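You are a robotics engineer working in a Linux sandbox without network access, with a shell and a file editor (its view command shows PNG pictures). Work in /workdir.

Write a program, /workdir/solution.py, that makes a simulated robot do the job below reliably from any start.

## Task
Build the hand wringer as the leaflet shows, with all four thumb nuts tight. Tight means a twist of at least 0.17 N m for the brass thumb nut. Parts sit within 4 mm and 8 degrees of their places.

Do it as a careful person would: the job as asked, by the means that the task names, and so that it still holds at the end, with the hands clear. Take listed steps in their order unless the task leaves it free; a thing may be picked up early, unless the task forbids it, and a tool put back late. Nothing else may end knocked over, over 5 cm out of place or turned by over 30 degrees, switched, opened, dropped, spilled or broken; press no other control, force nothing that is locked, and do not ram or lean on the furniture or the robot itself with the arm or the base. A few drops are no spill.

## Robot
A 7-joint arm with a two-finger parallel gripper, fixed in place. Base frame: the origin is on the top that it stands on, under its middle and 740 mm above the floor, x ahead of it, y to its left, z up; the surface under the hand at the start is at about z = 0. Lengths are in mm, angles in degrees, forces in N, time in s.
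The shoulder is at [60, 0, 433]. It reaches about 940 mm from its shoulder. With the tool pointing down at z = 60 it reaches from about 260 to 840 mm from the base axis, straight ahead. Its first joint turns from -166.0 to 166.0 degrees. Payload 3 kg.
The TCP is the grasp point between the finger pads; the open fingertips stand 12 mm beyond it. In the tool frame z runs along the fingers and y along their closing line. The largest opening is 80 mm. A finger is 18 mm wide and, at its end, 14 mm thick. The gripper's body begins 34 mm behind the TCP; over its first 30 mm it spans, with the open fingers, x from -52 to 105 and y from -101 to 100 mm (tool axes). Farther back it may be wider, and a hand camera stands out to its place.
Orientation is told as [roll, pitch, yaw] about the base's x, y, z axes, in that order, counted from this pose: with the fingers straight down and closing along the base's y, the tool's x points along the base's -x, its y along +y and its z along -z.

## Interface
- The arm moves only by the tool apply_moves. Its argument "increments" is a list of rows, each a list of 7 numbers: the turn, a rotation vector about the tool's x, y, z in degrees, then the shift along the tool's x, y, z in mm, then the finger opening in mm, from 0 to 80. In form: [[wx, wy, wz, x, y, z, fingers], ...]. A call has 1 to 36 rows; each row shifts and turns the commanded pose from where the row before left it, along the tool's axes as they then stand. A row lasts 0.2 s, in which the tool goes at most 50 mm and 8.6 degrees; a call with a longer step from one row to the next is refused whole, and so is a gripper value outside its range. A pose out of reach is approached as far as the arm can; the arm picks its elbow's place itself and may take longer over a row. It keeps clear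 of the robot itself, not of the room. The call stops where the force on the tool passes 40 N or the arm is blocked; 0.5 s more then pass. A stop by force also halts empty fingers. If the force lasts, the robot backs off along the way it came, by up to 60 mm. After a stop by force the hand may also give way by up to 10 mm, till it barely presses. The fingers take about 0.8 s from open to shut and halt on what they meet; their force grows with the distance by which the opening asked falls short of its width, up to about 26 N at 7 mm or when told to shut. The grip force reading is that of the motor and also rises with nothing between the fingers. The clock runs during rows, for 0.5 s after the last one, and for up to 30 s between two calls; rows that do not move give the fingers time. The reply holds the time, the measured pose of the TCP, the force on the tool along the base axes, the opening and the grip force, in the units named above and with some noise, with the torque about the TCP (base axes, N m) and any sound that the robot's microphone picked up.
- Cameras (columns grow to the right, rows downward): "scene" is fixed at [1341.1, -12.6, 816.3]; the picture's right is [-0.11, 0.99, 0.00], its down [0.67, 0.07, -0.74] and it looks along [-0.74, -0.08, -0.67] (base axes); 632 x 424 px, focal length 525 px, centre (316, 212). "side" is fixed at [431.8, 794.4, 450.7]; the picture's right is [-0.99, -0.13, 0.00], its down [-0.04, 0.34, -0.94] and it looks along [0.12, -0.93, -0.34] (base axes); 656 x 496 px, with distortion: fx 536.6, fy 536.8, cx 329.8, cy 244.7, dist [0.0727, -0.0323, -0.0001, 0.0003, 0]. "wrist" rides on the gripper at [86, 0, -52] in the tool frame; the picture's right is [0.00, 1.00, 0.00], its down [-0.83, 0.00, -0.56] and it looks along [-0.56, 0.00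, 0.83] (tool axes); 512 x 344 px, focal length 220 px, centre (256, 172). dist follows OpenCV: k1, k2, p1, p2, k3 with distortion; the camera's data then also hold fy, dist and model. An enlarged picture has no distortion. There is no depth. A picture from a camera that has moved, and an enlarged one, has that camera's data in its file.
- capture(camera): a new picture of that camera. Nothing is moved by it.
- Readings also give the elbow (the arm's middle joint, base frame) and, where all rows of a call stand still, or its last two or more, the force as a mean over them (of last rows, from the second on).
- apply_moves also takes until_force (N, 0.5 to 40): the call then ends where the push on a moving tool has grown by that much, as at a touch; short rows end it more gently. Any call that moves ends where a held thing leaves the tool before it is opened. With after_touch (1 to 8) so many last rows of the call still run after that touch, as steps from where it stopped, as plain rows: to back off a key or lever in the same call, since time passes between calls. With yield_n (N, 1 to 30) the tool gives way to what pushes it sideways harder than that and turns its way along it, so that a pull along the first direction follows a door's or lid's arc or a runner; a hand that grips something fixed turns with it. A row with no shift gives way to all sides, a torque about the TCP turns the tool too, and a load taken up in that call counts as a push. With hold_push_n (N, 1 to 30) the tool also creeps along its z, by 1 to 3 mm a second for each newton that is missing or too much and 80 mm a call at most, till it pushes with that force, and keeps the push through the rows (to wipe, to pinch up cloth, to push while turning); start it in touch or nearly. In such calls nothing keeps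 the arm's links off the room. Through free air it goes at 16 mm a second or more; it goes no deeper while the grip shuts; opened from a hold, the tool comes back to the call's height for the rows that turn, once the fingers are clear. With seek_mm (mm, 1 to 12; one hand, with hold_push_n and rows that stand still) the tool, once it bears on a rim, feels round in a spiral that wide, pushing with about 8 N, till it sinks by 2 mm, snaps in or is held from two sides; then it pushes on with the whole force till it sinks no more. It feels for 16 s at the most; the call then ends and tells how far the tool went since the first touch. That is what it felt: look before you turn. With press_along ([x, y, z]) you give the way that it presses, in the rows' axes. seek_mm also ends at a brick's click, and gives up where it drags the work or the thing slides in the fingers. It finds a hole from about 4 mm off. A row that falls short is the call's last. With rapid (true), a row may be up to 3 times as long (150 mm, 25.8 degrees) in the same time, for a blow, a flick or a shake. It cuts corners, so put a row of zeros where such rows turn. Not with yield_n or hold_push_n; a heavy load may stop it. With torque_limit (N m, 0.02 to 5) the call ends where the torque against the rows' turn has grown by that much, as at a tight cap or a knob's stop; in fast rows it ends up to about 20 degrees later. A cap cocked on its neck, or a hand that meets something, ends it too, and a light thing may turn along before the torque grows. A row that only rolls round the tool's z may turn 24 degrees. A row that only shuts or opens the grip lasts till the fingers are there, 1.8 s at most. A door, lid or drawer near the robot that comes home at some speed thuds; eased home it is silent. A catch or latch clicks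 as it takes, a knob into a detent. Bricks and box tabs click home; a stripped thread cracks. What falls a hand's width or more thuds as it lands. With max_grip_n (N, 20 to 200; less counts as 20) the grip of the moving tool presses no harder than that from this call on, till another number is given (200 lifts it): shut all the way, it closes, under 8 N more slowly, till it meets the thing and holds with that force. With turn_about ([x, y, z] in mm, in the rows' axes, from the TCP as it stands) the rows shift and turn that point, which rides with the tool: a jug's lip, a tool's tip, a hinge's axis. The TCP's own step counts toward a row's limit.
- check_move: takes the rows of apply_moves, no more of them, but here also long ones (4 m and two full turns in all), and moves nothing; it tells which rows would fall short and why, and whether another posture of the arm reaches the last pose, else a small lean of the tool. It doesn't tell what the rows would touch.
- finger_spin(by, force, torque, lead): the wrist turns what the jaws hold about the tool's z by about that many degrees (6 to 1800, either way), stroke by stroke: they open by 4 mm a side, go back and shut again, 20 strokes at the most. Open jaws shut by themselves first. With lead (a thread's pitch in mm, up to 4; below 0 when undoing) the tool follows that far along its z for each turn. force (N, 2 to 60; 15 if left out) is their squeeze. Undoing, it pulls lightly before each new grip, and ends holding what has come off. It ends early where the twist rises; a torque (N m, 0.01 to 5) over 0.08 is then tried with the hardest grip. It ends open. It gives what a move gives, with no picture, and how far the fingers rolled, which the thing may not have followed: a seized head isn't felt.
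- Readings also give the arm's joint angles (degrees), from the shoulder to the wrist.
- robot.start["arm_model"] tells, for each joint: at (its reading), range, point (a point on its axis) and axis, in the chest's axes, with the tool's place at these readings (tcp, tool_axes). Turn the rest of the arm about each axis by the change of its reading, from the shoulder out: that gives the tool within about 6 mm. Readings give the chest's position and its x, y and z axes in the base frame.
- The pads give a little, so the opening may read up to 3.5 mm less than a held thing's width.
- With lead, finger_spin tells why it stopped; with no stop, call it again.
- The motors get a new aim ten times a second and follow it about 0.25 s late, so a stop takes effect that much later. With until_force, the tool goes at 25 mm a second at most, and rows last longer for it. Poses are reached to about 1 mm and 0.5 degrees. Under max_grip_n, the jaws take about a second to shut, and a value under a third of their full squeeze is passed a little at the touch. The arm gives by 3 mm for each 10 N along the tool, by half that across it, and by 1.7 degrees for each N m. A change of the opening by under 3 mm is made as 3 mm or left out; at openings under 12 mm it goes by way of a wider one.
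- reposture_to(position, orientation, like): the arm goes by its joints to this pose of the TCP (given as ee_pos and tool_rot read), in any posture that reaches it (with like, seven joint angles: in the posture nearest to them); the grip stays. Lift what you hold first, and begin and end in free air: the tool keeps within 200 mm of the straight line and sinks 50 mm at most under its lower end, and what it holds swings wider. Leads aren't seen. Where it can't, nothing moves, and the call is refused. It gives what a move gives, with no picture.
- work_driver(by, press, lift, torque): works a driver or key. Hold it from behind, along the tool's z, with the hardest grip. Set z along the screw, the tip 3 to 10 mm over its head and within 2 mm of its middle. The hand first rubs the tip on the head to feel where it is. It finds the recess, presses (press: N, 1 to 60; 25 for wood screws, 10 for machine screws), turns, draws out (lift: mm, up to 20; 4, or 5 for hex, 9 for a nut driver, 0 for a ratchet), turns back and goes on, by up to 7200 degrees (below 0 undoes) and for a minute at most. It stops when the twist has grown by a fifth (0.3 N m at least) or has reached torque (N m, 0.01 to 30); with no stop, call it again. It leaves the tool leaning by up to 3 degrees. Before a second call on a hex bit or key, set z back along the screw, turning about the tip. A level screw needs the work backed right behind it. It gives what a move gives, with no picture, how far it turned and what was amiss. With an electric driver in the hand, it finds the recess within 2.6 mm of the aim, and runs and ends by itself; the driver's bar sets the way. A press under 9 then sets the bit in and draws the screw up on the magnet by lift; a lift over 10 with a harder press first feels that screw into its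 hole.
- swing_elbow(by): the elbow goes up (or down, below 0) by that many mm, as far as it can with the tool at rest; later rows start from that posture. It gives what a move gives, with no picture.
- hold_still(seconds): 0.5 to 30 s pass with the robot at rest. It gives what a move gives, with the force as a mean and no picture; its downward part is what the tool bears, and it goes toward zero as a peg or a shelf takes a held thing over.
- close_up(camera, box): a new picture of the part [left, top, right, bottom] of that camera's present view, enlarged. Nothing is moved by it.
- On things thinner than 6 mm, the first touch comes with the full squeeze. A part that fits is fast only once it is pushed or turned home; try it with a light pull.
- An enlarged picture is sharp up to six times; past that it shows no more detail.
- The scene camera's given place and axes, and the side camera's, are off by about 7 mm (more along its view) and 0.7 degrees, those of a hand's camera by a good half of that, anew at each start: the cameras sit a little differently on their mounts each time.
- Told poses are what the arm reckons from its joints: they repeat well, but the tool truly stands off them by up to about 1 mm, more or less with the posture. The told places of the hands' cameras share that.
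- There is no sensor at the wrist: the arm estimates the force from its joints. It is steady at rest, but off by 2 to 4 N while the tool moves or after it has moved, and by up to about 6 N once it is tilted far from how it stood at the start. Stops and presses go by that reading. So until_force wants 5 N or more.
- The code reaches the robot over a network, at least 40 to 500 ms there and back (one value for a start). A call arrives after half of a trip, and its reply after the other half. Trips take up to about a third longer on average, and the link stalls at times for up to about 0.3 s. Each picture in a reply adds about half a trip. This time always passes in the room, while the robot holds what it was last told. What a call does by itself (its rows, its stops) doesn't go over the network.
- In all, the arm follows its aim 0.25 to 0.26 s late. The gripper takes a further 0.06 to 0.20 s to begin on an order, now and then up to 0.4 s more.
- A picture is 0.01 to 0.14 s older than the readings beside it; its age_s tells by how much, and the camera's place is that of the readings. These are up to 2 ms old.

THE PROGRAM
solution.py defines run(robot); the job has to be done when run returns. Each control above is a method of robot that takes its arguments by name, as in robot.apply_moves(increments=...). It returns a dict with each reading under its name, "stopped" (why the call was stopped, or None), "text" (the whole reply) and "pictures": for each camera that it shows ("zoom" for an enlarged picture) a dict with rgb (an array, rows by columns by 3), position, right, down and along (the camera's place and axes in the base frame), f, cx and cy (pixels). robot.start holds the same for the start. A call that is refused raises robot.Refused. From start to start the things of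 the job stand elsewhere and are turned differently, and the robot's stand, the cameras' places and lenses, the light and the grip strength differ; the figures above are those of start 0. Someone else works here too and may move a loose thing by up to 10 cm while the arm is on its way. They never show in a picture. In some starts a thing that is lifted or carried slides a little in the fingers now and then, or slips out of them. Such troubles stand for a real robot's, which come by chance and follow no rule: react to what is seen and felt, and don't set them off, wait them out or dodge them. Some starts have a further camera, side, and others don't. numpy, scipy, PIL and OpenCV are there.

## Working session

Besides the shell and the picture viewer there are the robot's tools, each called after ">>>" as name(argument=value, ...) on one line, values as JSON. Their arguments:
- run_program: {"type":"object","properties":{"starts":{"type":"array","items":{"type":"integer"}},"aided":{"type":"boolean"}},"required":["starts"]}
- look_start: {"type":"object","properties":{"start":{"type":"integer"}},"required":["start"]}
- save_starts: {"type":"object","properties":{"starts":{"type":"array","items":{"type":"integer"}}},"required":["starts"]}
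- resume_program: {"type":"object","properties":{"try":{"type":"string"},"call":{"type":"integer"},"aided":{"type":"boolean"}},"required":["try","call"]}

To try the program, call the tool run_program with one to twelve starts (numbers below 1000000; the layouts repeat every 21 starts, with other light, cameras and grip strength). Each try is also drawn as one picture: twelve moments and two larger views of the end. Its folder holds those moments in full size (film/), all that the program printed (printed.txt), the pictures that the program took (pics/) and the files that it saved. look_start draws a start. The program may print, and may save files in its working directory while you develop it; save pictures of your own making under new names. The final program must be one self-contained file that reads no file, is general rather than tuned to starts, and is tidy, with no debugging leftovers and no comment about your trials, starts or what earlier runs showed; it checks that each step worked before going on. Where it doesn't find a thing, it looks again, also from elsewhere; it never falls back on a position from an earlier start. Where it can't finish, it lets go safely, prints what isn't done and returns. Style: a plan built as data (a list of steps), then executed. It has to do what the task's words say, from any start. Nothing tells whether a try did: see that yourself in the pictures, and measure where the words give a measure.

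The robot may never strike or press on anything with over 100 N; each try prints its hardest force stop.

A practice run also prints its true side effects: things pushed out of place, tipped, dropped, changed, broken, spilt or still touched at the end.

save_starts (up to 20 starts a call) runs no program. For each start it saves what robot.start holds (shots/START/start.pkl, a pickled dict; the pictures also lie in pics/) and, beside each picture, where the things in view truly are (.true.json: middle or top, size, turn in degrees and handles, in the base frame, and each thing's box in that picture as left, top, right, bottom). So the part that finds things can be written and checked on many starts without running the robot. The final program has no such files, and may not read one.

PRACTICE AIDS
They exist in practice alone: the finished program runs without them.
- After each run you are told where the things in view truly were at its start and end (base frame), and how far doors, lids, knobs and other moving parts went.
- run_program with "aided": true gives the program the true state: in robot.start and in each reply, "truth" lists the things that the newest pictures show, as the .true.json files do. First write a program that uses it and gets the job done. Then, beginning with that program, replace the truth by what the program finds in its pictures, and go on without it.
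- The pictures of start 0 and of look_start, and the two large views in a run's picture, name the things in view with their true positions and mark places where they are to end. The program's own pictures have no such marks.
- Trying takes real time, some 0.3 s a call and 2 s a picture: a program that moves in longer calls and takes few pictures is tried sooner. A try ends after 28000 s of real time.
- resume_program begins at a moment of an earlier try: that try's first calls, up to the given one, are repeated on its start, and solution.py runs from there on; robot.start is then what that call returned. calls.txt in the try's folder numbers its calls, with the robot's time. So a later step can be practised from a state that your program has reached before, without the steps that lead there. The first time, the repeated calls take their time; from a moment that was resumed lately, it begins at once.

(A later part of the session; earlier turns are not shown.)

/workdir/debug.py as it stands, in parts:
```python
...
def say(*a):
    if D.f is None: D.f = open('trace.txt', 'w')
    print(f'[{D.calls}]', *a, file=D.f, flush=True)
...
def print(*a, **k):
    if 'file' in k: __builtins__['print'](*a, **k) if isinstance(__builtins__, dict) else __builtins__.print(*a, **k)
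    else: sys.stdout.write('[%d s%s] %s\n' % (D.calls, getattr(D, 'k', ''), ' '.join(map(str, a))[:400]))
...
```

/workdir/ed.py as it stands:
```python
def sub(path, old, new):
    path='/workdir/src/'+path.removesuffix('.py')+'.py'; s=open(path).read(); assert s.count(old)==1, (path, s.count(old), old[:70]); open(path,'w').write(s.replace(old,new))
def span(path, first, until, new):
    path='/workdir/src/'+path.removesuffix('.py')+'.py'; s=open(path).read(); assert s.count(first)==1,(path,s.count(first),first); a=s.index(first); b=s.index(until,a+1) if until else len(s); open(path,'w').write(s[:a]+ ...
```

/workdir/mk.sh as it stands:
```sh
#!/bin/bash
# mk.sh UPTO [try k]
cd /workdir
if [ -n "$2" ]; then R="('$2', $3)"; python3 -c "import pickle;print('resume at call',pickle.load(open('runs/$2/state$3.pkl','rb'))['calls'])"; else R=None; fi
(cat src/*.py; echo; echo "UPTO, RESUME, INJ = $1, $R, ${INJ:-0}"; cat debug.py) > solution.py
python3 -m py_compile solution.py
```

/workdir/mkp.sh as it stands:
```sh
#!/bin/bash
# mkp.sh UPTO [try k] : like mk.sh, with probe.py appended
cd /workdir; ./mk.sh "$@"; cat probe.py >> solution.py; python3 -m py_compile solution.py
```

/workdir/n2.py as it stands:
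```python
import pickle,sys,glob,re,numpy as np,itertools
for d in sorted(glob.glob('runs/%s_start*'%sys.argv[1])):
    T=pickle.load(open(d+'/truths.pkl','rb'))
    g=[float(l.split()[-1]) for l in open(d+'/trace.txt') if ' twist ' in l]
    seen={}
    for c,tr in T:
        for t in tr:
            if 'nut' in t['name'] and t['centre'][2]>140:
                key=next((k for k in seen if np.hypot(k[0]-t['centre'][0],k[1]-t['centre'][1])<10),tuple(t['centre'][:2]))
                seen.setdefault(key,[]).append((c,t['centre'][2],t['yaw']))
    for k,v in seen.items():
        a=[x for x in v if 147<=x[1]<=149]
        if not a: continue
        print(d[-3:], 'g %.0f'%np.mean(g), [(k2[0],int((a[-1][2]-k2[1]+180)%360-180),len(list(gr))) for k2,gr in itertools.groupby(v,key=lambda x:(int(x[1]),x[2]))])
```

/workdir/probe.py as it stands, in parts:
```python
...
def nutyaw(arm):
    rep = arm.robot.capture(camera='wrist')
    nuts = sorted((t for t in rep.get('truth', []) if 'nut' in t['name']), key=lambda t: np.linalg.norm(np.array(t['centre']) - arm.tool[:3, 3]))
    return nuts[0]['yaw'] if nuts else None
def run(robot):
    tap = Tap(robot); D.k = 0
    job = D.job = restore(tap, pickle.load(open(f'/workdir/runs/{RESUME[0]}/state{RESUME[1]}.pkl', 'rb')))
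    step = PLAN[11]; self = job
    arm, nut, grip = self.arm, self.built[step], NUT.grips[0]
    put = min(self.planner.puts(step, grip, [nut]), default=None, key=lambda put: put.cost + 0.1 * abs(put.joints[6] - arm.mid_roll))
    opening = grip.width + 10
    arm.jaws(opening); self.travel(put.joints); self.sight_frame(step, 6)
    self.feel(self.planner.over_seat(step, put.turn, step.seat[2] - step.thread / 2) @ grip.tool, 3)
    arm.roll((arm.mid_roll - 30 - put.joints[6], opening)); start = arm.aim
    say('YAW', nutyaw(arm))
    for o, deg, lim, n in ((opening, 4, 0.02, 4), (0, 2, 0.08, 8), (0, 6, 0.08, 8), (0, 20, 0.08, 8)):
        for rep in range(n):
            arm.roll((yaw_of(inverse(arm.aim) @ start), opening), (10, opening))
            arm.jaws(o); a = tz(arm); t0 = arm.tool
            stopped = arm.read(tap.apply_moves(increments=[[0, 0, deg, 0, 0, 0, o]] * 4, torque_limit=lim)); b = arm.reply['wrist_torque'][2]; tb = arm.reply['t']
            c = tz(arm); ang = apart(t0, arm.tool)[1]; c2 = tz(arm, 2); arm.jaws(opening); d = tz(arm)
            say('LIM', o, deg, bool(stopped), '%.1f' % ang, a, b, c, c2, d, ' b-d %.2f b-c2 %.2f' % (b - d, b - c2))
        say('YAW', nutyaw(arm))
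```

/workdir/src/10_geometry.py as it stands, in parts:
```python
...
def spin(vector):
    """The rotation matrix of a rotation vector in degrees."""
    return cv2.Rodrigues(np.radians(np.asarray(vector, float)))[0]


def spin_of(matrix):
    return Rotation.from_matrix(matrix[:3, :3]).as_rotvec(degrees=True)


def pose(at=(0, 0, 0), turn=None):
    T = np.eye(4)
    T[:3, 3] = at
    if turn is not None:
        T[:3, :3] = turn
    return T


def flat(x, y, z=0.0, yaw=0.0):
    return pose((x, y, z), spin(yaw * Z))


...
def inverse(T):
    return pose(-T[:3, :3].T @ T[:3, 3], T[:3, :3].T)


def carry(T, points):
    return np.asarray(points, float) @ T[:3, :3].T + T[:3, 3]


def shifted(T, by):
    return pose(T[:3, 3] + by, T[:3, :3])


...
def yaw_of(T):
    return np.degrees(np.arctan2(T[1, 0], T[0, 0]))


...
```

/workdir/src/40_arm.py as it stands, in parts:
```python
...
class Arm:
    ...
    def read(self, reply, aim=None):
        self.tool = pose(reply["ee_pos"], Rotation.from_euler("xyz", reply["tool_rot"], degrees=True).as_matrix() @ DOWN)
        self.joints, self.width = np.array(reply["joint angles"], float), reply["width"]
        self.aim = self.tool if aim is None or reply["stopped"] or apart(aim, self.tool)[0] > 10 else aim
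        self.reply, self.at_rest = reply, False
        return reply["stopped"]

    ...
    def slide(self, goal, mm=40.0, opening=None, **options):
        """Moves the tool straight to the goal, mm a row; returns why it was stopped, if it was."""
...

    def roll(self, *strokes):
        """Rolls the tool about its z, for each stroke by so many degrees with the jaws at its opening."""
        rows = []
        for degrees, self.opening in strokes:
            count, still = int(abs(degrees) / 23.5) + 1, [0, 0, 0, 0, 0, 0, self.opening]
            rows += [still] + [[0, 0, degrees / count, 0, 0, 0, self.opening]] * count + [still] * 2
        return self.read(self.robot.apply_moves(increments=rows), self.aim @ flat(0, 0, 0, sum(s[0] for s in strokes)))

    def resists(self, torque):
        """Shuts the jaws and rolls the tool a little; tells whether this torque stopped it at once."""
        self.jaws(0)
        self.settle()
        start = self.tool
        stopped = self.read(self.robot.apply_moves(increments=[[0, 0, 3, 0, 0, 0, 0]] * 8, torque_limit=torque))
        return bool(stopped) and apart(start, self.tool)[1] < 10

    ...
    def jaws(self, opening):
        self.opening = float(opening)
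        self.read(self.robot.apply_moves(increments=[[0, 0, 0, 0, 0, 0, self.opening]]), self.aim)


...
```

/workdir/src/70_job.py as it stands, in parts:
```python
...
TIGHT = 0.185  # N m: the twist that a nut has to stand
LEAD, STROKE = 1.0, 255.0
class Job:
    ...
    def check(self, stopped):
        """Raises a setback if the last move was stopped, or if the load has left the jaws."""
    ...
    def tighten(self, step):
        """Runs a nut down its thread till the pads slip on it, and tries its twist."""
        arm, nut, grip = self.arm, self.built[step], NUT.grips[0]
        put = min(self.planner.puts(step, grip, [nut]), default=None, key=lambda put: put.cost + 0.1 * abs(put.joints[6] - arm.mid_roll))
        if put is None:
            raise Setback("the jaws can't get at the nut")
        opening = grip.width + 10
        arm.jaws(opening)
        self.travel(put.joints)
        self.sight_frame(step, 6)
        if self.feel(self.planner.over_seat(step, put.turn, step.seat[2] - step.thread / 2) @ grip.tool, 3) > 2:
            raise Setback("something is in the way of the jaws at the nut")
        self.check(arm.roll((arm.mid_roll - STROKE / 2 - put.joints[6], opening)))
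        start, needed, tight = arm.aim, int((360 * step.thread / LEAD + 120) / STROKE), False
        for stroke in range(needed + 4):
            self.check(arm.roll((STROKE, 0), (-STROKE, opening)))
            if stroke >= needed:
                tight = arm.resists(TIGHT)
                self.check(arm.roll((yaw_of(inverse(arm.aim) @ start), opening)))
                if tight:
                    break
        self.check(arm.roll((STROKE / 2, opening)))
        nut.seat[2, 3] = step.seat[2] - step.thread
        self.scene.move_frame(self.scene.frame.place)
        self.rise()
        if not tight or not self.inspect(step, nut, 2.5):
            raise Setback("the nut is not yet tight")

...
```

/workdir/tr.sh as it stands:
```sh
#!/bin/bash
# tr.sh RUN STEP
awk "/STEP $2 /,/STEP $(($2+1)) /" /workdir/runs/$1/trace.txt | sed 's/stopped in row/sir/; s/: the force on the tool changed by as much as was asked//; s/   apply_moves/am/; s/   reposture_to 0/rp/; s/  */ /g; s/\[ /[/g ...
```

```bash
cd /workdir; grep 'YAW\|LIM\|SPIN' runs/058_start104/trace.txt | cut -c1-1000
```

```text
[545] YAW -156.0
[553] LIM 33.5 4 False 16.1 0.16 0.06 0.06 0.06 0.06  b-d 0.00 b-c2 0.00
[561] LIM 33.5 4 True 7.1 0.05 -0.05 -0.05 -0.05 -0.06  b-d 0.01 b-c2 0.00
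[569] LIM 33.5 4 True 5.5 0.08 0.13 0.13 0.12 0.12  b-d 0.01 b-c2 0.01
[577] LIM 33.5 4 True 16.0 0.04 0.1 0.1 0.1 0.1  b-d 0.00 b-c2 0.00
[578] YAW -156.0
[586] LIM 0 2 True 1.3 -0.01 -0.34 -0.23 -0.19 -0.15  b-d -0.19 b-c2 -0.15
[594] LIM 0 2 True 1.3 -0.09 -0.16 -0.06 -0.02 0.04  b-d -0.20 b-c2 -0.14
[602] LIM 0 2 True 2.4 0.03 -0.06 0.03 0.07 0.1  b-d -0.16 b-c2 -0.13
[610] LIM 0 2 True 3.7 -0.05 -0.08 -0.06 -0.01 -0.01  b-d -0.07 b-c2 -0.07
[618] LIM 0 2 True 1.4 -0.04 -0.15 -0.06 -0.03 0.0  b-d -0.15 b-c2 -0.12
[626] LIM 0 2 True 1.2 -0.01 -0.13 -0.05 -0.02 0.0  b-d -0.13 b-c2 -0.11
[634] LIM 0 2 True 1.1 0.07 -0.03 0.04 0.07 0.11  b-d -0.14 b-c2 -0.10
[642] LIM 0 2 True 0.6 0.09 0.0 0.09 0.0 0.06  b-d -0.06 b-c2 0.00
[643] YAW -149.0
[651] LIM 0 6 True 0.7 -0.01 -0.01 0.04 0.11 0.06  b-d -0.07 b-c2 -0.12
[659] LIM 0 6 True 5.0 0.09 0.04 0.09 0.04 0.05  b-d -0.01 b-c2 0.00
[667] LIM 0 6 True 4.1 0.0 -0.02 0.0 0.02 0.14  b-d -0.16 b-c2 -0.04
[675] LIM 0 6 True 1.6 -0.23 -0.07 -0.01 -0.04 -0.04  b-d -0.03 b-c2 -0.03
[683] LIM 0 6 True 1.6 -0.05 -0.04 0.1 0.0 0.08  b-d -0.12 b-c2 -0.04
[691] LIM 0 6 True 1.4 -0.18 -0.13 0.04 -0.06 0.07  b-d -0.20 b-c2 -0.07
[699] LIM 0 6 True 1.2 0.08 -0.08 -0.06 0.04 -0.03  b-d -0.05 b-c2 -0.12
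[707] LIM 0 6 True 0.9 -0.1 0.02 0.0 0.15 0.1  b-d -0.08 b-c2 -0.13
[708] YAW -150.0
[716] LIM 0 20 True 3.3 -0.04 -0.12 -0.16 -0.18 -0.05  b-d -0.07 b-c2 0.06
[724] LIM 0 20 True 7.2 -0.02 0.07 -0.04 0.08 0.04  b-d 0.03 b-c2 -0.01
[732] LIM 0 20 True 11.6 0.1 0.18 0.14 0.16 -0.02  b-d 0.20 b-c2 0.02
[740] LIM 0 20 True 9.6 0.03 0.08 0.17 0.11 0.16  b-d -0.08 b-c2 -0.03
[748] LIM 0 20 True 11.1 0.0 0.14 0.19 0.17 0.25  b-d -0.11 b-c2 -0.03
[756] LIM 0 20 True 3.6 -0.02 0.12 0.06 0.0 0.09  b-d 0.03 b-c2 0.12
[764] LIM 0 20 True 6.5 -0.09 -0.07 -0.09 0.01 -0.08  b-d 0.01 b-c2 -0.08
[772] LIM 0 20 True 9.1 -0.06 0.18 0.12 0.11 0.02  b-d 0.16 b-c2 0.07
[773] YAW -155.0
```

```bash
cd /workdir; python3 - <<'E'
s=open('probe.py').read()
i=s.index("    for o, deg, lim, n in")
s=s[:i]+'''    def go(rows):
        arm.read(tap.apply_moves(increments=rows), arm.aim @ flat(0, 0, 0, sum(r[2] for r in rows)))
    R = lambda deg, o, n: [[0, 0, deg, 0, 0, 0, o]] * n
    for rep in range(2):
        for name in 'ABCDEFGH':
            arm.roll((yaw_of(inverse(arm.aim) @ start), opening)); arm.roll((-30, 0), (-20, opening)); y0 = nutyaw(arm)
            if name == 'A': arm.roll((94, 0), (0, opening))
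            if name == 'B': go(R(0, 0, 1) + R(3, 0, 24) + R(3, opening, 6))
            if name == 'C': go(R(0, 0, 1) + R(10, 0, 9) + R(10, opening, 5))
            if name == 'D': go(R(0, 0, 1) + R(23.5, 0, 4) + R(23.5, opening, 4))
            if name == 'E': arm.read(tap.finger_spin(by=90, torque=0.5, lead=1.0, force=60)); arm.opening = opening
            if name == 'F': go(R(0, 0, 1) + R(10, 0, 5) + R(1, 0, 24) + R(1, opening, 6))
            if name == 'G': arm.roll((94, 0), (-50, opening)); y0 = (y0, nutyaw(arm)); arm.resists(TIGHT); arm.jaws(opening)
            if name == 'H': go(R(0, 0, 1) + R(7, 0, 29) + R(7, opening, 6)); arm.roll((-120, opening))
            say('VAR', name, y0, nutyaw(arm))
            if name == 'E': arm.slide(pose(start[:3, 3], arm.aim[:3, :3]), 3)
'''
open('probe.py','w').write(s)
E
./mkp.sh 15 055_start104 12
```

```text
resume at call 538
```

>>> resume_program(try="055_start104", call=538, aided=true)

```text
start 104: the program ran to its end; ended at 1062 s after 103 calls; force stops 0; side effects: none; picture: runs/059_start104/film.png
truly, at the start (base frame, mm): wringer frame middle [550.0, -92.0, 75.0], turned -165.0 degrees; drip tray middle [180.0, -145.0, 7.0], turned -82.0 degrees; crank roller middle [863.0, -119.0, 40.0], turned -69.0 degrees; top roller middle [786.0, -117.0, 40.0], turned -69.0 degrees; lower block middle [364.0, 133.0, 7.0], turned -171.0 degrees; upper block middle [374.0, 43.0, 11.0], turned 179.0 degrees; rubber buffer middle [304.0, 143.0, 8.0], turned -166.0 degrees; cheek yoke middle [302.0, -31.0, 5.0], turned -88.0 degrees; feed board middle [690.0, 109.0, 5.0], turned 177.0 degrees; lower block middle [276.0, 96.0, 7.0], turned -176.0 degrees; upper block middle [302.0, 24.0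, 11.0], turned -172.0 degrees; rubber buffer middle [211.0, -11.0, 8.0], turned 155.0 degrees; cheek yoke middle [295.0, -69.0, 5.0], turned -96.0 degrees; feed board middle [600.0, 49.0, 5.0], turned 180.0 degrees; brass thumb nut middle [320.0, -244.0, 7.0], turned 166.0 degrees; brass thumb nut middle [322.0, -150.0, 7.0], turned 175.0 degrees
truly, at the end (base frame, mm): wringer frame middle [550.0, -92.0, 75.0], turned -165.0 degrees; drip tray middle [550.0, -92.0, 17.0], turned 15.0 degrees; crank roller middle [523.0, -99.0, 46.0], turned -165.0 degrees; top roller middle [550.0, -93.0, 82.0], turned 15.0 degrees; lower block middle [659.0, -63.0, 27.0], turned -165.0 degrees; upper block middle [659.0, -63.0, 105.0], turned -165.0 degrees; rubber buffer middle [659.0, -63.0, 115.0], turned 119.0 degrees; cheek yoke middle [659.0, -63.0, 130.0], turned -164.0 degrees; feed board middle [690.0, 109.0, 5.0], turned 177.0 degrees; upper block middle [442.0, -122.0, 105.0], turned 15.0 degrees; rubber buffer middle [442.0, -122.0, 115.0], turned 60.0 degrees; cheek yoke middle [443.0, -121.0, 130.0], turned -165.0 degrees; feed board middle [600.0, 49.0, 5.0], turned 180.0 degrees; brass thumb nut middle [652.0, -38.0, 142.0], turned -154.0 degrees; brass thumb nut middle [322.0, -150.0, 7.0], turned 175.0 degrees; brass thumb nut middle [414.0, 109.0, 7.0], turned -169.0 degrees
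```

```bash
cd /workdir; grep 'YAW\|VAR\|SPIN' runs/059_start104/trace.txt | cut -c1-1000; tail -3 runs/059_start104/printed.txt
```

```text
[545] YAW -156.0
[550] VAR A -140.0 -155.0
[555] VAR B -140.0 -154.0
[560] VAR C -139.0 -154.0
[565] VAR D -140.0 -155.0
[570] VAR E -140.0 -154.0
[576] VAR F -140.0 -154.0
[587] VAR G (-140.0, -154.0) -154.0
[593] VAR H -139.0 -154.0
[598] VAR A -139.0 -155.0
[603] VAR B -139.0 -154.0
[608] VAR C -139.0 -154.0
[613] VAR D -140.0 -155.0
[618] VAR E -140.0 -154.0
[624] VAR F -140.0 -154.0
[635] VAR G (-139.0, -155.0) -155.0
[641] VAR H -140.0 -154.0
```

```bash
cd /workdir; python3 - <<'E'
s=open('probe.py').read()
i=s.index("    for rep in range(2):")
s=s[:i]+'''    def about(deg, n, o):
        axis = arm.aim[:3, :3].T @ (-Z); c = carry(inverse(arm.aim), start[:3, 3])
        step = pose(c) @ pose(turn=spin(deg * axis)) @ pose(-c)
        rows = [[*spin_of(step).tolist(), *step[:3, 3].tolist(), o]] * n
        arm.opening = o; arm.read(tap.apply_moves(increments=rows), arm.aim @ np.linalg.matrix_power(step, n))
    for name in ['hit', 'hit5', 'hitwide', 'y1', 'y2', 'x8', 'x10', 'x11.5', 'roll4', 'roll8', 'pitch10', 'hi', 'hi2', 'lo', 'down', 'A5']:
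        arm.slide(start, 10, opening); arm.roll((-30, 0), (-20, opening)); arm.roll((94, 0), (-94, opening)); y0 = nutyaw(arm)
        if name == 'hit': go(R(20, 0, 8) + R(-20, opening, 0)); arm.roll((-160, opening))
        if name == 'hit5':
            for _ in range(5): go(R(20, 0, 6)); arm.roll((-120, opening))
        if name == 'hitwide':
            for _ in range(3): arm.jaws(60); go(R(20, 0, 8)); arm.roll((-160, opening))
        if name == 'A5':
            for _ in range(5): arm.roll((94, 0), (-94, opening))
        if name[0] == 'y':
            arm.jaws(0); arm.slide(arm.aim @ pose((0, float(name[1:]), 0)), 1); about(8, 8, 0); f = arm.reply['wrist_force']; arm.jaws(opening)
        if name[0] == 'x':
            arm.slide(arm.aim @ pose((float(name[1:]), 0, 0)), 3); arm.jaws(0); about(8, 8, 0); f = arm.reply['wrist_force']; arm.jaws(opening)
        if name.startswith('roll') or name.startswith('pitch'):
            v = float(name[4:]) * X if name[0] == 'r' else float(name[5:]) * Y
            arm.slide(shifted(arm.aim, 1.5 * Z) @ pose(8 * Z) @ pose(turn=spin(v)) @ pose(-8 * Z), 5); arm.jaws(0); about(8, 8, 0); arm.jaws(opening)
        if name in ('hi', 'hi2', 'lo'):
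            arm.slide(shifted(arm.aim, {'hi': 3, 'hi2': 6, 'lo': -3}[name] * Z), 2); arm.roll((94, 0), (-94, opening))
        if name == 'down':
            arm.jaws(0); go([[0, 0, 8, 0, 0, 0.3, 0]] * 8); arm.jaws(opening); arm.aim = arm.tool
        say('VAR', name, y0, nutyaw(arm))
'''
open('probe.py','w').write(s)
E
./mkp.sh 15 055_start104 12
```

```text
resume at call 538
```

>>> resume_program(try="055_start104", call=538, aided=true)

```text
start 104: the program ran to its end; ended at 1185 s after 154 calls; force stops 0; side effects: none; picture: runs/060_start104/film.png
truly, at the start (base frame, mm): wringer frame middle [550.0, -92.0, 75.0], turned -165.0 degrees; drip tray middle [180.0, -145.0, 7.0], turned -82.0 degrees; crank roller middle [863.0, -119.0, 40.0], turned -69.0 degrees; top roller middle [786.0, -117.0, 40.0], turned -69.0 degrees; lower block middle [364.0, 133.0, 7.0], turned -171.0 degrees; upper block middle [374.0, 43.0, 11.0], turned 179.0 degrees; rubber buffer middle [304.0, 143.0, 8.0], turned -166.0 degrees; cheek yoke middle [302.0, -31.0, 5.0], turned -88.0 degrees; feed board middle [690.0, 109.0, 5.0], turned 177.0 degrees; lower block middle [276.0, 96.0, 7.0], turned -176.0 degrees; upper block middle [302.0, 24.0, 11.0], turned -172.0 degrees; rubber buffer middle [211.0, -11.0, 8.0], turned 155.0 degrees; cheek yoke middle [295.0, -69.0, 5.0], turned -96.0 degrees; feed board middle [600.0, 49.0, 5.0], turned 180.0 degrees; brass thumb nut middle [320.0, -244.0, 7.0], turned 166.0 degrees; brass thumb nut middle [322.0, -150.0, 7.0], turned 175.0 degrees
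truly, at the end (base frame, mm): wringer frame middle [562.0, -46.0, 75.0], turned -150.0 degrees; drip tray middle [561.0, -46.0, 17.0], turned 30.0 degrees; crank roller middle [537.0, -60.0, 46.0], turned -150.0 degrees; top roller middle [561.0, -47.0, 82.0], turned 30.0 degrees; lower block middle [659.0, 9.0, 27.0], turned -150.0 degrees; upper block middle [659.0, 9.0, 105.0], turned -150.0 degrees; rubber buffer middle [659.0, 9.0, 115.0], turned 134.0 degrees; cheek yoke middle [659.0, 9.0, 130.0], turned -150.0 degrees; feed board middle [687.0, 149.0, 5.0], turned 169.0 degrees; lower block middle [465.0, -102.0, 27.0], turned 30.0 degrees; upper block middle [465.0, -103.0, 105.0], turned 30.0 degrees; rubber buffer middle [464.0, -103.0, 115.0], turned 74.0 degrees; cheek yoke middle [465.0, -102.0, 130.0], turned -150.0 degrees; feed board middle [584.0, 90.0, 5.0], turned -165.0 degrees; brass thumb nut middle [646.0, 31.0, 142.0], turned -127.0 degrees; brass thumb nut middle [322.0, -150.0, 7.0], turned 175.0 degrees
```

```bash
cd /workdir; grep 'YAW\|VAR\|SPIN' runs/060_start104/trace.txt | cut -c1-1000; tail -3 runs/060_start104/printed.txt
```

```text
[545] YAW -156.0
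[552] VAR hit -155.0 -156.0
[567] VAR hit5 -155.0 -156.0
[581] VAR hitwide -155.0 -155.0
[590] VAR y1 -155.0 -155.0
[599] VAR y2 -155.0 -155.0
[608] VAR x8 -155.0 -155.0
[617] VAR x10 -154.0 -154.0
[626] VAR x11.5 -154.0 -156.0
[635] VAR roll4 -159.0 -159.0
[644] VAR roll8 -155.0 -156.0
[653] VAR pitch10 -133.0 -133.0
[660] VAR hi -129.0 -128.0
[667] VAR hi2 -128.0 -127.0
[674] VAR lo -127.0 -127.0
[682] VAR down -127.0 -127.0
[692] VAR A5 -127.0 -127.0
```

```bash
cd /workdir; python3 - <<'E'
from ed import *
sub('40_arm','''    def roll(self, *strokes):
        """Rolls the tool about its z, for each stroke by so many degrees with the jaws at its opening."""''','''    def roll(self, *strokes, wait=True):
        """Rolls the tool about its z, for each stroke by so many degrees with the jaws at its opening, or on their way to it."""''')
sub('40_arm','rows += [still] + [[0, 0, degrees / count','rows += [still] * wait + [[0, 0, degrees / count')
sub('70_job','int((360 * step.thread / LEAD + 120) / STROKE)','int(360 * (step.thread / LEAD + 1) / STROKE)')
sub('70_job','''        self.check(arm.roll((STROKE / 2, opening)))
''','''        self.check(arm.roll((STROKE / 2, 0), wait=False))  # jaws that shut as they turn give the last bit of twist
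        arm.jaws(opening)
''')
E
python3 -c "print(int(360*7/255))"; ./tr.sh 055_start110 3 | cut -c1-170 | head -40
```

```text
9
[150] STEP 3 crank roller at (0, 0) real 271
[150] in_the_way feed board
[151] am 1 t275 [435.8 -111. 131.4] [0. -15. -50.6] F [0.6 -0.5 -0.7] w 49.9 g 0.1 q [1 23 -2 156 52 -14 -2] 
[151] SETBACK there is no free way for the arm
[152] am 6 15 t278 [436.2 -110.6 156.9] [0. -15. -50.6] F [1.1 0.4 -0.8] w 49.9 g 0.1 q [20 19 -19 157 57 -7 -4] 
[152] in_the_way feed board
[153] am 1 t296 [436.2 -110.6 156.7] [0. -15.1 -50.6] F [1.1 0.5 -0.8] w 49.9 g 0.0 q [20 19 -19 157 57 -7 -4] 
[153] SETBACK there is no free way for the arm
[154] am 6 15 t299 [436.3 -110.7 182.5] [0. -15. -50.6] F [0.2 0.6 -1.3] w 49.9 g 0.1 q [46 16 -45 159 51 -1 2] 
[154] in_the_way feed board
[155] am 1 t317 [436.4 -110.8 182.5] [0. -15.1 -50.6] F [0.1 0.5 -1.2] w 49.9 g 0.1 q [45 17 -45 159 51 -1 2] 
[156] rp t320 [700.3 -209. 289.8] [0.1 0.3 -45.9] F [-1. 0.5 0.3] w 49.9 g 0.1 q [-18 30 0 97 0 53 28] 
[157] am 13 t323 [700.4 -208.8 135.6] [0.1 0.2 -45.9] F [-0.1 -0.1 -1.2] w 49.9 g 0.0 q [-18 46 0 96 1 38 27] 
[159] fit 68 feed board pic 58 score 0.94 at [700.29 -209.13 0.29] yaw -46.0 d [0.04 -0.33 0.29] [0. 0.03 -0.06] 0.1s
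[160] am 5 t327 [700.3 -208.9 87.6] [0.1 0.2 -45.9] F [0.9 -0.8 0.4] w 49.9 g 0.1 q [-18 52 -1 93 1 35 27] 
[161] am 15 10.0 t331 [700.3 -209.5 15.8] [0.1 0.2 -46. ] F [-0.3 -0.2 -0.4] w 49.9 g 0.1 q [-18 62 -1 87 1 31 27] 
[162] am 1 t333 [700.2 -209.4 15.7] [0.1 0.2 -46. ] F [-0.4 -0.1 0.1] w 36.8 g 42.1 q [-18 62 -1 87 1 31 27] 
[163] am 7 25 t335 [700.4 -209.4 45.9] [0.1 0.2 -45.9] F [-1.1 0.9 -1.9] w 36.8 g 42.5 q [-17 58 -1 90 2 32 27] 
[164] rp t340 [657.7 -172. 215.5] [-0.2 0. 121.8] F [0.7 0. -1.1] w 36.8 g 42.2 q [-18 29 2 111 -1 39 -137] 
[165] am 15 t344 [658.1 -171.8 46. ] [-0.2 0.1 121.7] F [0.3 0. 0.1] w 36.8 g 41.7 q [-17 51 1 104 -1 25 -137] 
[166] am 10 7 t347 [657.8 -172. 21.5] [-0.2 0. 121.7] F [-0.1 0.5 -0.7] w 36.8 g 42.1 q [-17 55 1 102 -2 23 -137] 
[167] am 8 7 t350 [658.4 -172.2 15.8] [-0.1 0. 121.6] F [-0.4 -0.9 2. ] w 36.8 g 41.5 q [-17 56 1 101 -2 23 -137] 
[168] am 1 t351 [657.8 -171.3 14.6] [-0.1 0. 121.6] F [0.2 0.1 -0.6] w 42.9 g 0.0 q [-17 56 1 101 -2 23 -136] 
[169] am 5 15 t353 [657.8 -171.1 34.8] [-0.1 0. 121.6] F [0.3 0. -1.1] w 42.9 g 0.1 q [-17 53 1 103 -2 24 -136] 
[170] am 7 t355 [658.2 -171.4 134.8] [-0.1 0. 121.6] F [-0.7 -0.4 -1. ] w 42.9 g 0.0 q [-18 39 2 110 -2 31 -136] 
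[171] am 1 t366 [658.4 -171.2 134.5] [-0.1 0. 121.7] F [-0.7 -0.3 -0.9] w 47.8 g 0.1 q [-18 39 2 109 -2 31 -136] 
[172] rp t369 [763.7 -333.8 161.2] [-7.1 0.1 46.7] F [-0.2 0.8 -0.3] w 47.8 g 0.1 q [-25 59 0 69 -4 46 -69] 
[174] fit 69 top roller pic 59 score 0.89 at [773.3 -344.5 40.63] yaw 46.6 d [-1.1 0.23 0.63] [-0. -0.06 -0.1 ] 0.4s
[175] am 5 t373 [767.1 -338.9 113.9] [-7.1 0.1 46.9] F [-0.3 0.4 -0.2] w 47.8 g 0.1 q [-26 66 0 63 -4 44 -70] 
[176] am 15 10.0 t377 [773.4 -344.6 42.3] [-7.1 0.1 46.8] F [1.2 0.6 0.2] w 47.8 g 0.0 q [-26 80 1 47 -4 46 -70] 
[177] am 1 t379 [773.3 -344.3 42. ] [-7.1 0.1 46.8] F [1.4 0.6 0.3] w 35.4 g 41.6 q [-26 80 1 47 -4 46 -70] 
[178] am 12 18 t382 [729.7 -303.5 42.1] [-7.2 0.1 46.9] F [2. -2.3 -0.6] w 35.4 g 42.4 q [-24 66 0 76 -5 32 -67] 
[179] am 1 t384 [729.6 -303.1 42. ] [-7.1 0.1 46.8] F [0.7 -0.5 -0.5] w 41.5 g 0.1 q [-24 66 0 76 -5 31 -67] 
[180] am 5 15 t386 [728.2 -301.7 61.6] [-7.2 0.1 46.8] F [0.3 0.3 -0.9] w 41.5 g 0.1 q [-24 62 0 79 -5 32 -67] 
[181] am 7 t388 [719.4 -292.7 161.2] [-7.2 0.1 46.8] F [1. 0.1 -1.2] w 41.5 g 0.1 q [-24 48 1 90 -5 36 -67] 
[182] am 1 t396 [719.4 -292.7 160.7] [-7.2 0.1 46.9] F [0.6 0.3 -1.1] w 48.4 g 0.0 q [-24 48 1 90 -5 36 -67] 
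[183] rp t400 [735.1 -384.1 157.6] [6.1 17.8 -131.5] F [1.1 -0.3 0.5] w 48.4 g 0.1 q [-31 58 -1 72 25 44 83] 
[185] fit 70 crank roller pic 60 score 0.84 at [784.14 -353.14 39.65] yaw -133.4 d [-1.14 1.79 -0.35] [-0. 0.02 0.1 ] 0.3s
[186] am 5 t404 [751.4 -377.3 112.2] [6.2 17.7 -131.4] F [0.8 -0.4 1.4] w 48.4 g 0.0 q [-30 66 -1 64 25 43 84] 
[187] am 15 10.0 t408 [772.3 -366. 45. ] [6.2 17.7 -131.4] F [0.6 -1. 1.6] w 48.4 g 0.1 q [-29 82 -1 45 24 46 87] 
```

```bash
cd /workdir; ./tr.sh 055_start100 1 | cut -c1-170 | head -30; cat dbg.py
```

```text
[85] STEP 1 lower block at (-112, 0) real 194
[86] am 1 t127 [499.7 -334.5 179.2] [0. 20.2 -37.2] F [0.3 0.3 -0.3] w 35.1 g 0.0 q [-38 32 0 109 0 58 0] 
[87] rp t129 [415.8 11.2 79.7] [-0.1 -0.2 46.2] F [2.1 0.5 -1.5] w 35.1 g 0.1 q [2 27 0 158 -1 -5 -44] 
[89] fit 43 lower block pic 38 score 0.86 at [416.08 12.14 0.06] yaw -44.0 d [-0.57 0.58 0.06] [0.17 0.01 -0. ] 0.3s
[90] am 3 t132 [416. 12.1 53. ] [0. -0.2 46. ] F [0.8 0.8 0.2] w 35.1 g 0.0 q [2 33 0 155 -1 -8 -44] 
[91] am 8 10.0 t134 [416.1 12.3 14.2] [0. -0.2 46. ] F [0.5 0.5 -0.1] w 35.1 g 0.0 q [2 42 0 151 -1 -13 -43] 
[92] am 1 t135 [416.1 12.3 14.2] [0. -0.2 46. ] F [0.5 0.5 0. ] w 0.0 g 27.4 q [2 42 0 151 -1 -13 -43] 
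[93] am 1 t136 [416.1 12.4 14.1] [0. -0.2 46. ] F [0.6 0.5 0.1] w 35.1 g 0.1 q [2 42 0 151 -1 -13 -43] 
[93] SETBACK the jaws have not closed on the lower block
[94] am 5 15 t138 [416. 12.4 38.6] [0. -0.2 46. ] F [0.3 1.6 -1.9] w 35.1 g 0.0 q [2 36 0 154 -1 -10 -43] 
[95] rp t140 [399.2 -10.9 273.7] [0.1 19.8 61.2] F [0.9 1.3 -1.5] w 35.1 g 0.1 q [5 -13 0 159 -22 48 -40] 
[98] fit 44 rubber buffer pic 40 score 0.78 at [403.04 79.9 -0.1 ] yaw 0.0 d [-0.36 1.2 -0.1 ] [0.03 -0.01 0. ] 0.1s
[99] fit 45 lower block pic 41 score 0.03 at [426.14 15.05 -0.02] yaw -54.0 d [5.21 9.1 -0.02] [-0. 0. -10.01] 0.2s
[100] fit 46 lower block pic 42 score 0.84 at [462.84 -31.77 -0.2 ] yaw -41.5 d [-0.55 0.7 -0.2 ] [-0.01 0. -0.06] 0.2s
[101] fit 47 upper block pic 43 score 0.93 at [383.84 -34.98 0.01] yaw -41.6 d [0.04 0.28 0.01] [0.01 -0.06 0.11] 0.2s
[102] rp t145 [436. -1.3 149.9] [0.1 0.1 33.3] F [0.9 1.6 -1.5] w 35.1 g 0.0 q [2 12 -1 159 2 9 -35] 
[105] rp t150 [449.1 59.5 150.2] [-0.1 0.1 -57. ] F [-1.1 -0.2 -0.4] w 35.1 g 0.0 q [10 14 -1 156 2 10 64] 
[108] rp t156 [497.2 -13. 149.7] [0.2 0. 123.2] F [-0.1 3.3 -0.4] w 35.1 g 0.0 q [-2 18 0 148 -1 14 -124] 
[110] examine 48 lower block 3 score 0.84 [470.6 21.5 7.6] up [0. 0. 1.] 23s
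[110] truth lower block [470.0, 21.0, 7.0] tilt 0
[111] am 1 t173 [497.1 -12.9 149.7] [0.2 0. 123.2] F [-0.1 3.3 -0.3] w 35.1 g 0.2 q [-2 18 0 148 -1 14 -124] 
[112] rp t176 [462.3 -31.5 79.2] [-0.1 0.1 48.6] F [2.8 0. -1.1] w 35.1 g 0.0 q [-4 29 0 150 0 1 -53] 
[114] fit 49 lower block pic 47 score 0.82 at [462.72 -32.11 0.52] yaw -41.5 d [0.13 -0.34 0.52] [0.14 0. -0.03] 0.4s
[115] am 3 t178 [462.9 -31.9 53.1] [-0.1 0.1 48.6] F [0.2 0.6 -1.3] w 35.1 g 0.1 q [-4 34 0 148 0 -2 -53] 
[116] am 8 10.0 t180 [463. -31.7 14.5] [-0.1 0.1 48.6] F [0.7 1.6 -0.3] w 35.1 g 0.1 q [-4 42 0 144 0 -6 -53] 
[117] am 1 t182 [463. -31.8 14.4] [-0.1 0. 48.6] F [0.8 1.4 -0.5] w 22.2 g 36.7 q [-4 42 0 144 0 -6 -53] 
[118] am 6 25 t183 [463. -31.7 44. ] [-0.1 0.1 48.6] F [0.9 1.5 -2. ] w 22.2 g 36.1 q [-4 36 0 147 0 -3 -53] 
[119] rp t185 [577.3 -409.9 215.2] [0. 0.1 45.5] F [1.8 0.6 -1.9] w 22.2 g 37.2 q [-38 35 0 102 0 43 -84] 
[120] am 3 t187 [577.2 -409.9 179.3] [-0.1 0.1 45.6] F [1.4 0.3 0.3] w 22.2 g 36.9 q [-38 39 0 101 0 40 -84] 
[122] fit 50 lower block pic 48 score 0.88 at [577.36 -409.72 164.86] yaw -44.5 d [-0.11 -0.25 0.18] [0.12 -0.07 -0.07] 0.1s
exec(open('/workdir/dev.py').read())
UPTO,RESUME,INJ=99,None,0
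import os
os.makedirs('/workdir/v',exist_ok=True); os.chdir('/workdir/v')
exec(open('/workdir/debug.py').read())
def say(*a): print(*a)
def state(run,k):
    D.job=restore(None,pickle.load(open(f'/workdir/runs/{run}/state{k}.pkl','rb'))); return D.job
def log(run): return pickle.load(open(f'/workdir/runs/{run}/log.pkl','rb'))
def logged(run,e):
    v=View(pic(run,e['pic']+offset(run))); v.told=e['told']; v.camera=e['camera']
    v.covers=[(hand_shape(round(e['width']),False) if n=='hand' else KINDS[n].shape,p) for n,p in e['covers']]; return v

import functools
@functools.cache
def offset(run):
    e=next(e for e in log(run) if e['pic'] is not None)
    return next(o for o in range(4) if np.allclose(pic(run,e['pic']+o)['position'],e['told'][:3,3],atol=0.02))
```

```bash
cd /workdir; ./mk.sh 15 055_start103 11
```

```text
resume at call 427
```

>>> resume_program(try="055_start103", call=427, aided=true)

```text
start 103: the program ran to its end; ended at 1205 s after 238 calls; force stops 0; side effects: none; picture: runs/061_start103/film.png
truly, at the start (base frame, mm): wringer frame middle [571.0, 215.0, 75.0], turned 170.0 degrees; drip tray middle [115.0, 286.0, 7.0], turned -114.0 degrees; crank roller middle [851.0, 256.0, 40.0], turned -84.0 degrees; top roller middle [776.0, 277.0, 40.0], turned -84.0 degrees; lower block middle [371.0, 283.0, 7.0], turned -164.0 degrees; upper block middle [372.0, 389.0, 11.0], turned 177.0 degrees; rubber buffer middle [260.0, 342.0, 8.0], turned 150.0 degrees; cheek yoke middle [270.0, 271.0, 5.0], turned -108.0 degrees; feed board middle [564.0, 425.0, 5.0], turned -176.0 degrees; lower block middle [271.0, 406.0, 7.0], turned -149.0 degrees; upper block middle [310.0, 330.0, 11.0], turned 165.0 degrees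; rubber buffer middle [210.0, 336.0, 8.0], turned -146.0 degrees; cheek yoke middle [256.0, 219.0, 5.0], turned -85.0 degrees; feed board middle [602.0, 355.0, 5.0], turned -177.0 degrees; brass thumb nut middle [331.0, 147.0, 7.0], turned 177.0 degrees; brass thumb nut middle [210.0, 177.0, 7.0], turned 166.0 degrees
truly, at the end (base frame, mm): wringer frame middle [571.0, 214.0, 75.0], turned 170.0 degrees; drip tray middle [570.0, 214.0, 17.0], turned 170.0 degrees; crank roller middle [543.0, 220.0, 46.0], turned 170.0 degrees; top roller middle [571.0, 214.0, 82.0], turned 170.0 degrees; lower block middle [460.0, 234.0, 27.0], turned 170.0 degrees; upper block middle [461.0, 235.0, 105.0], turned 170.0 degrees; rubber buffer middle [682.0, 194.0, 115.0], turned 170.0 degrees; cheek yoke middle [682.0, 195.0, 130.0], turned 170.0 degrees; feed board middle [564.0, 425.0, 5.0], turned -176.0 degrees; lower block middle [681.0, 194.0, 27.0], turned 170.0 degrees; upper block middle [681.0, 194.0, 105.0], turned 170.0 degrees; rubber buffer middle [461.0, 234.0, 115.0], turned 169.0 degrees; cheek yoke middle [461.0, 234.0, 130.0], turned -10.0 degrees; feed board middle [602.0, 355.0, 5.0], turned -177.0 degrees; brass thumb nut middle [677.0, 170.0, 142.0], turned 87.0 degrees; brass thumb nut middle [456.0, 210.0, 142.0], turned 136.0 degrees
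[665 s15] calls 665 real 579
```

```bash
cd /workdir; python3 n2.py 061; grep -i 'sound\|crack' runs/061_start103/trace.txt | head; grep ' twist ' runs/061_start103/trace.txt; ./mk.sh 17
```

```text
103 g 44 [(172, 0, 2), (164, 0, 2), (148, 0, 3), (142, 20, 12)]
103 g 44 [(172, 0, 2), (165, 0, 2), (148, 0, 3), (142, 19, 2)]
[476] twist True -0.19 -0.2 g 44.2
[534] twist True 0.12 0.19 g 44.4
[592] twist False -0.19 0.0 g 44.4
[598] twist True -0.14 -0.13 g 43.7
[656] twist True -0.07 0.03 g 43.6
```

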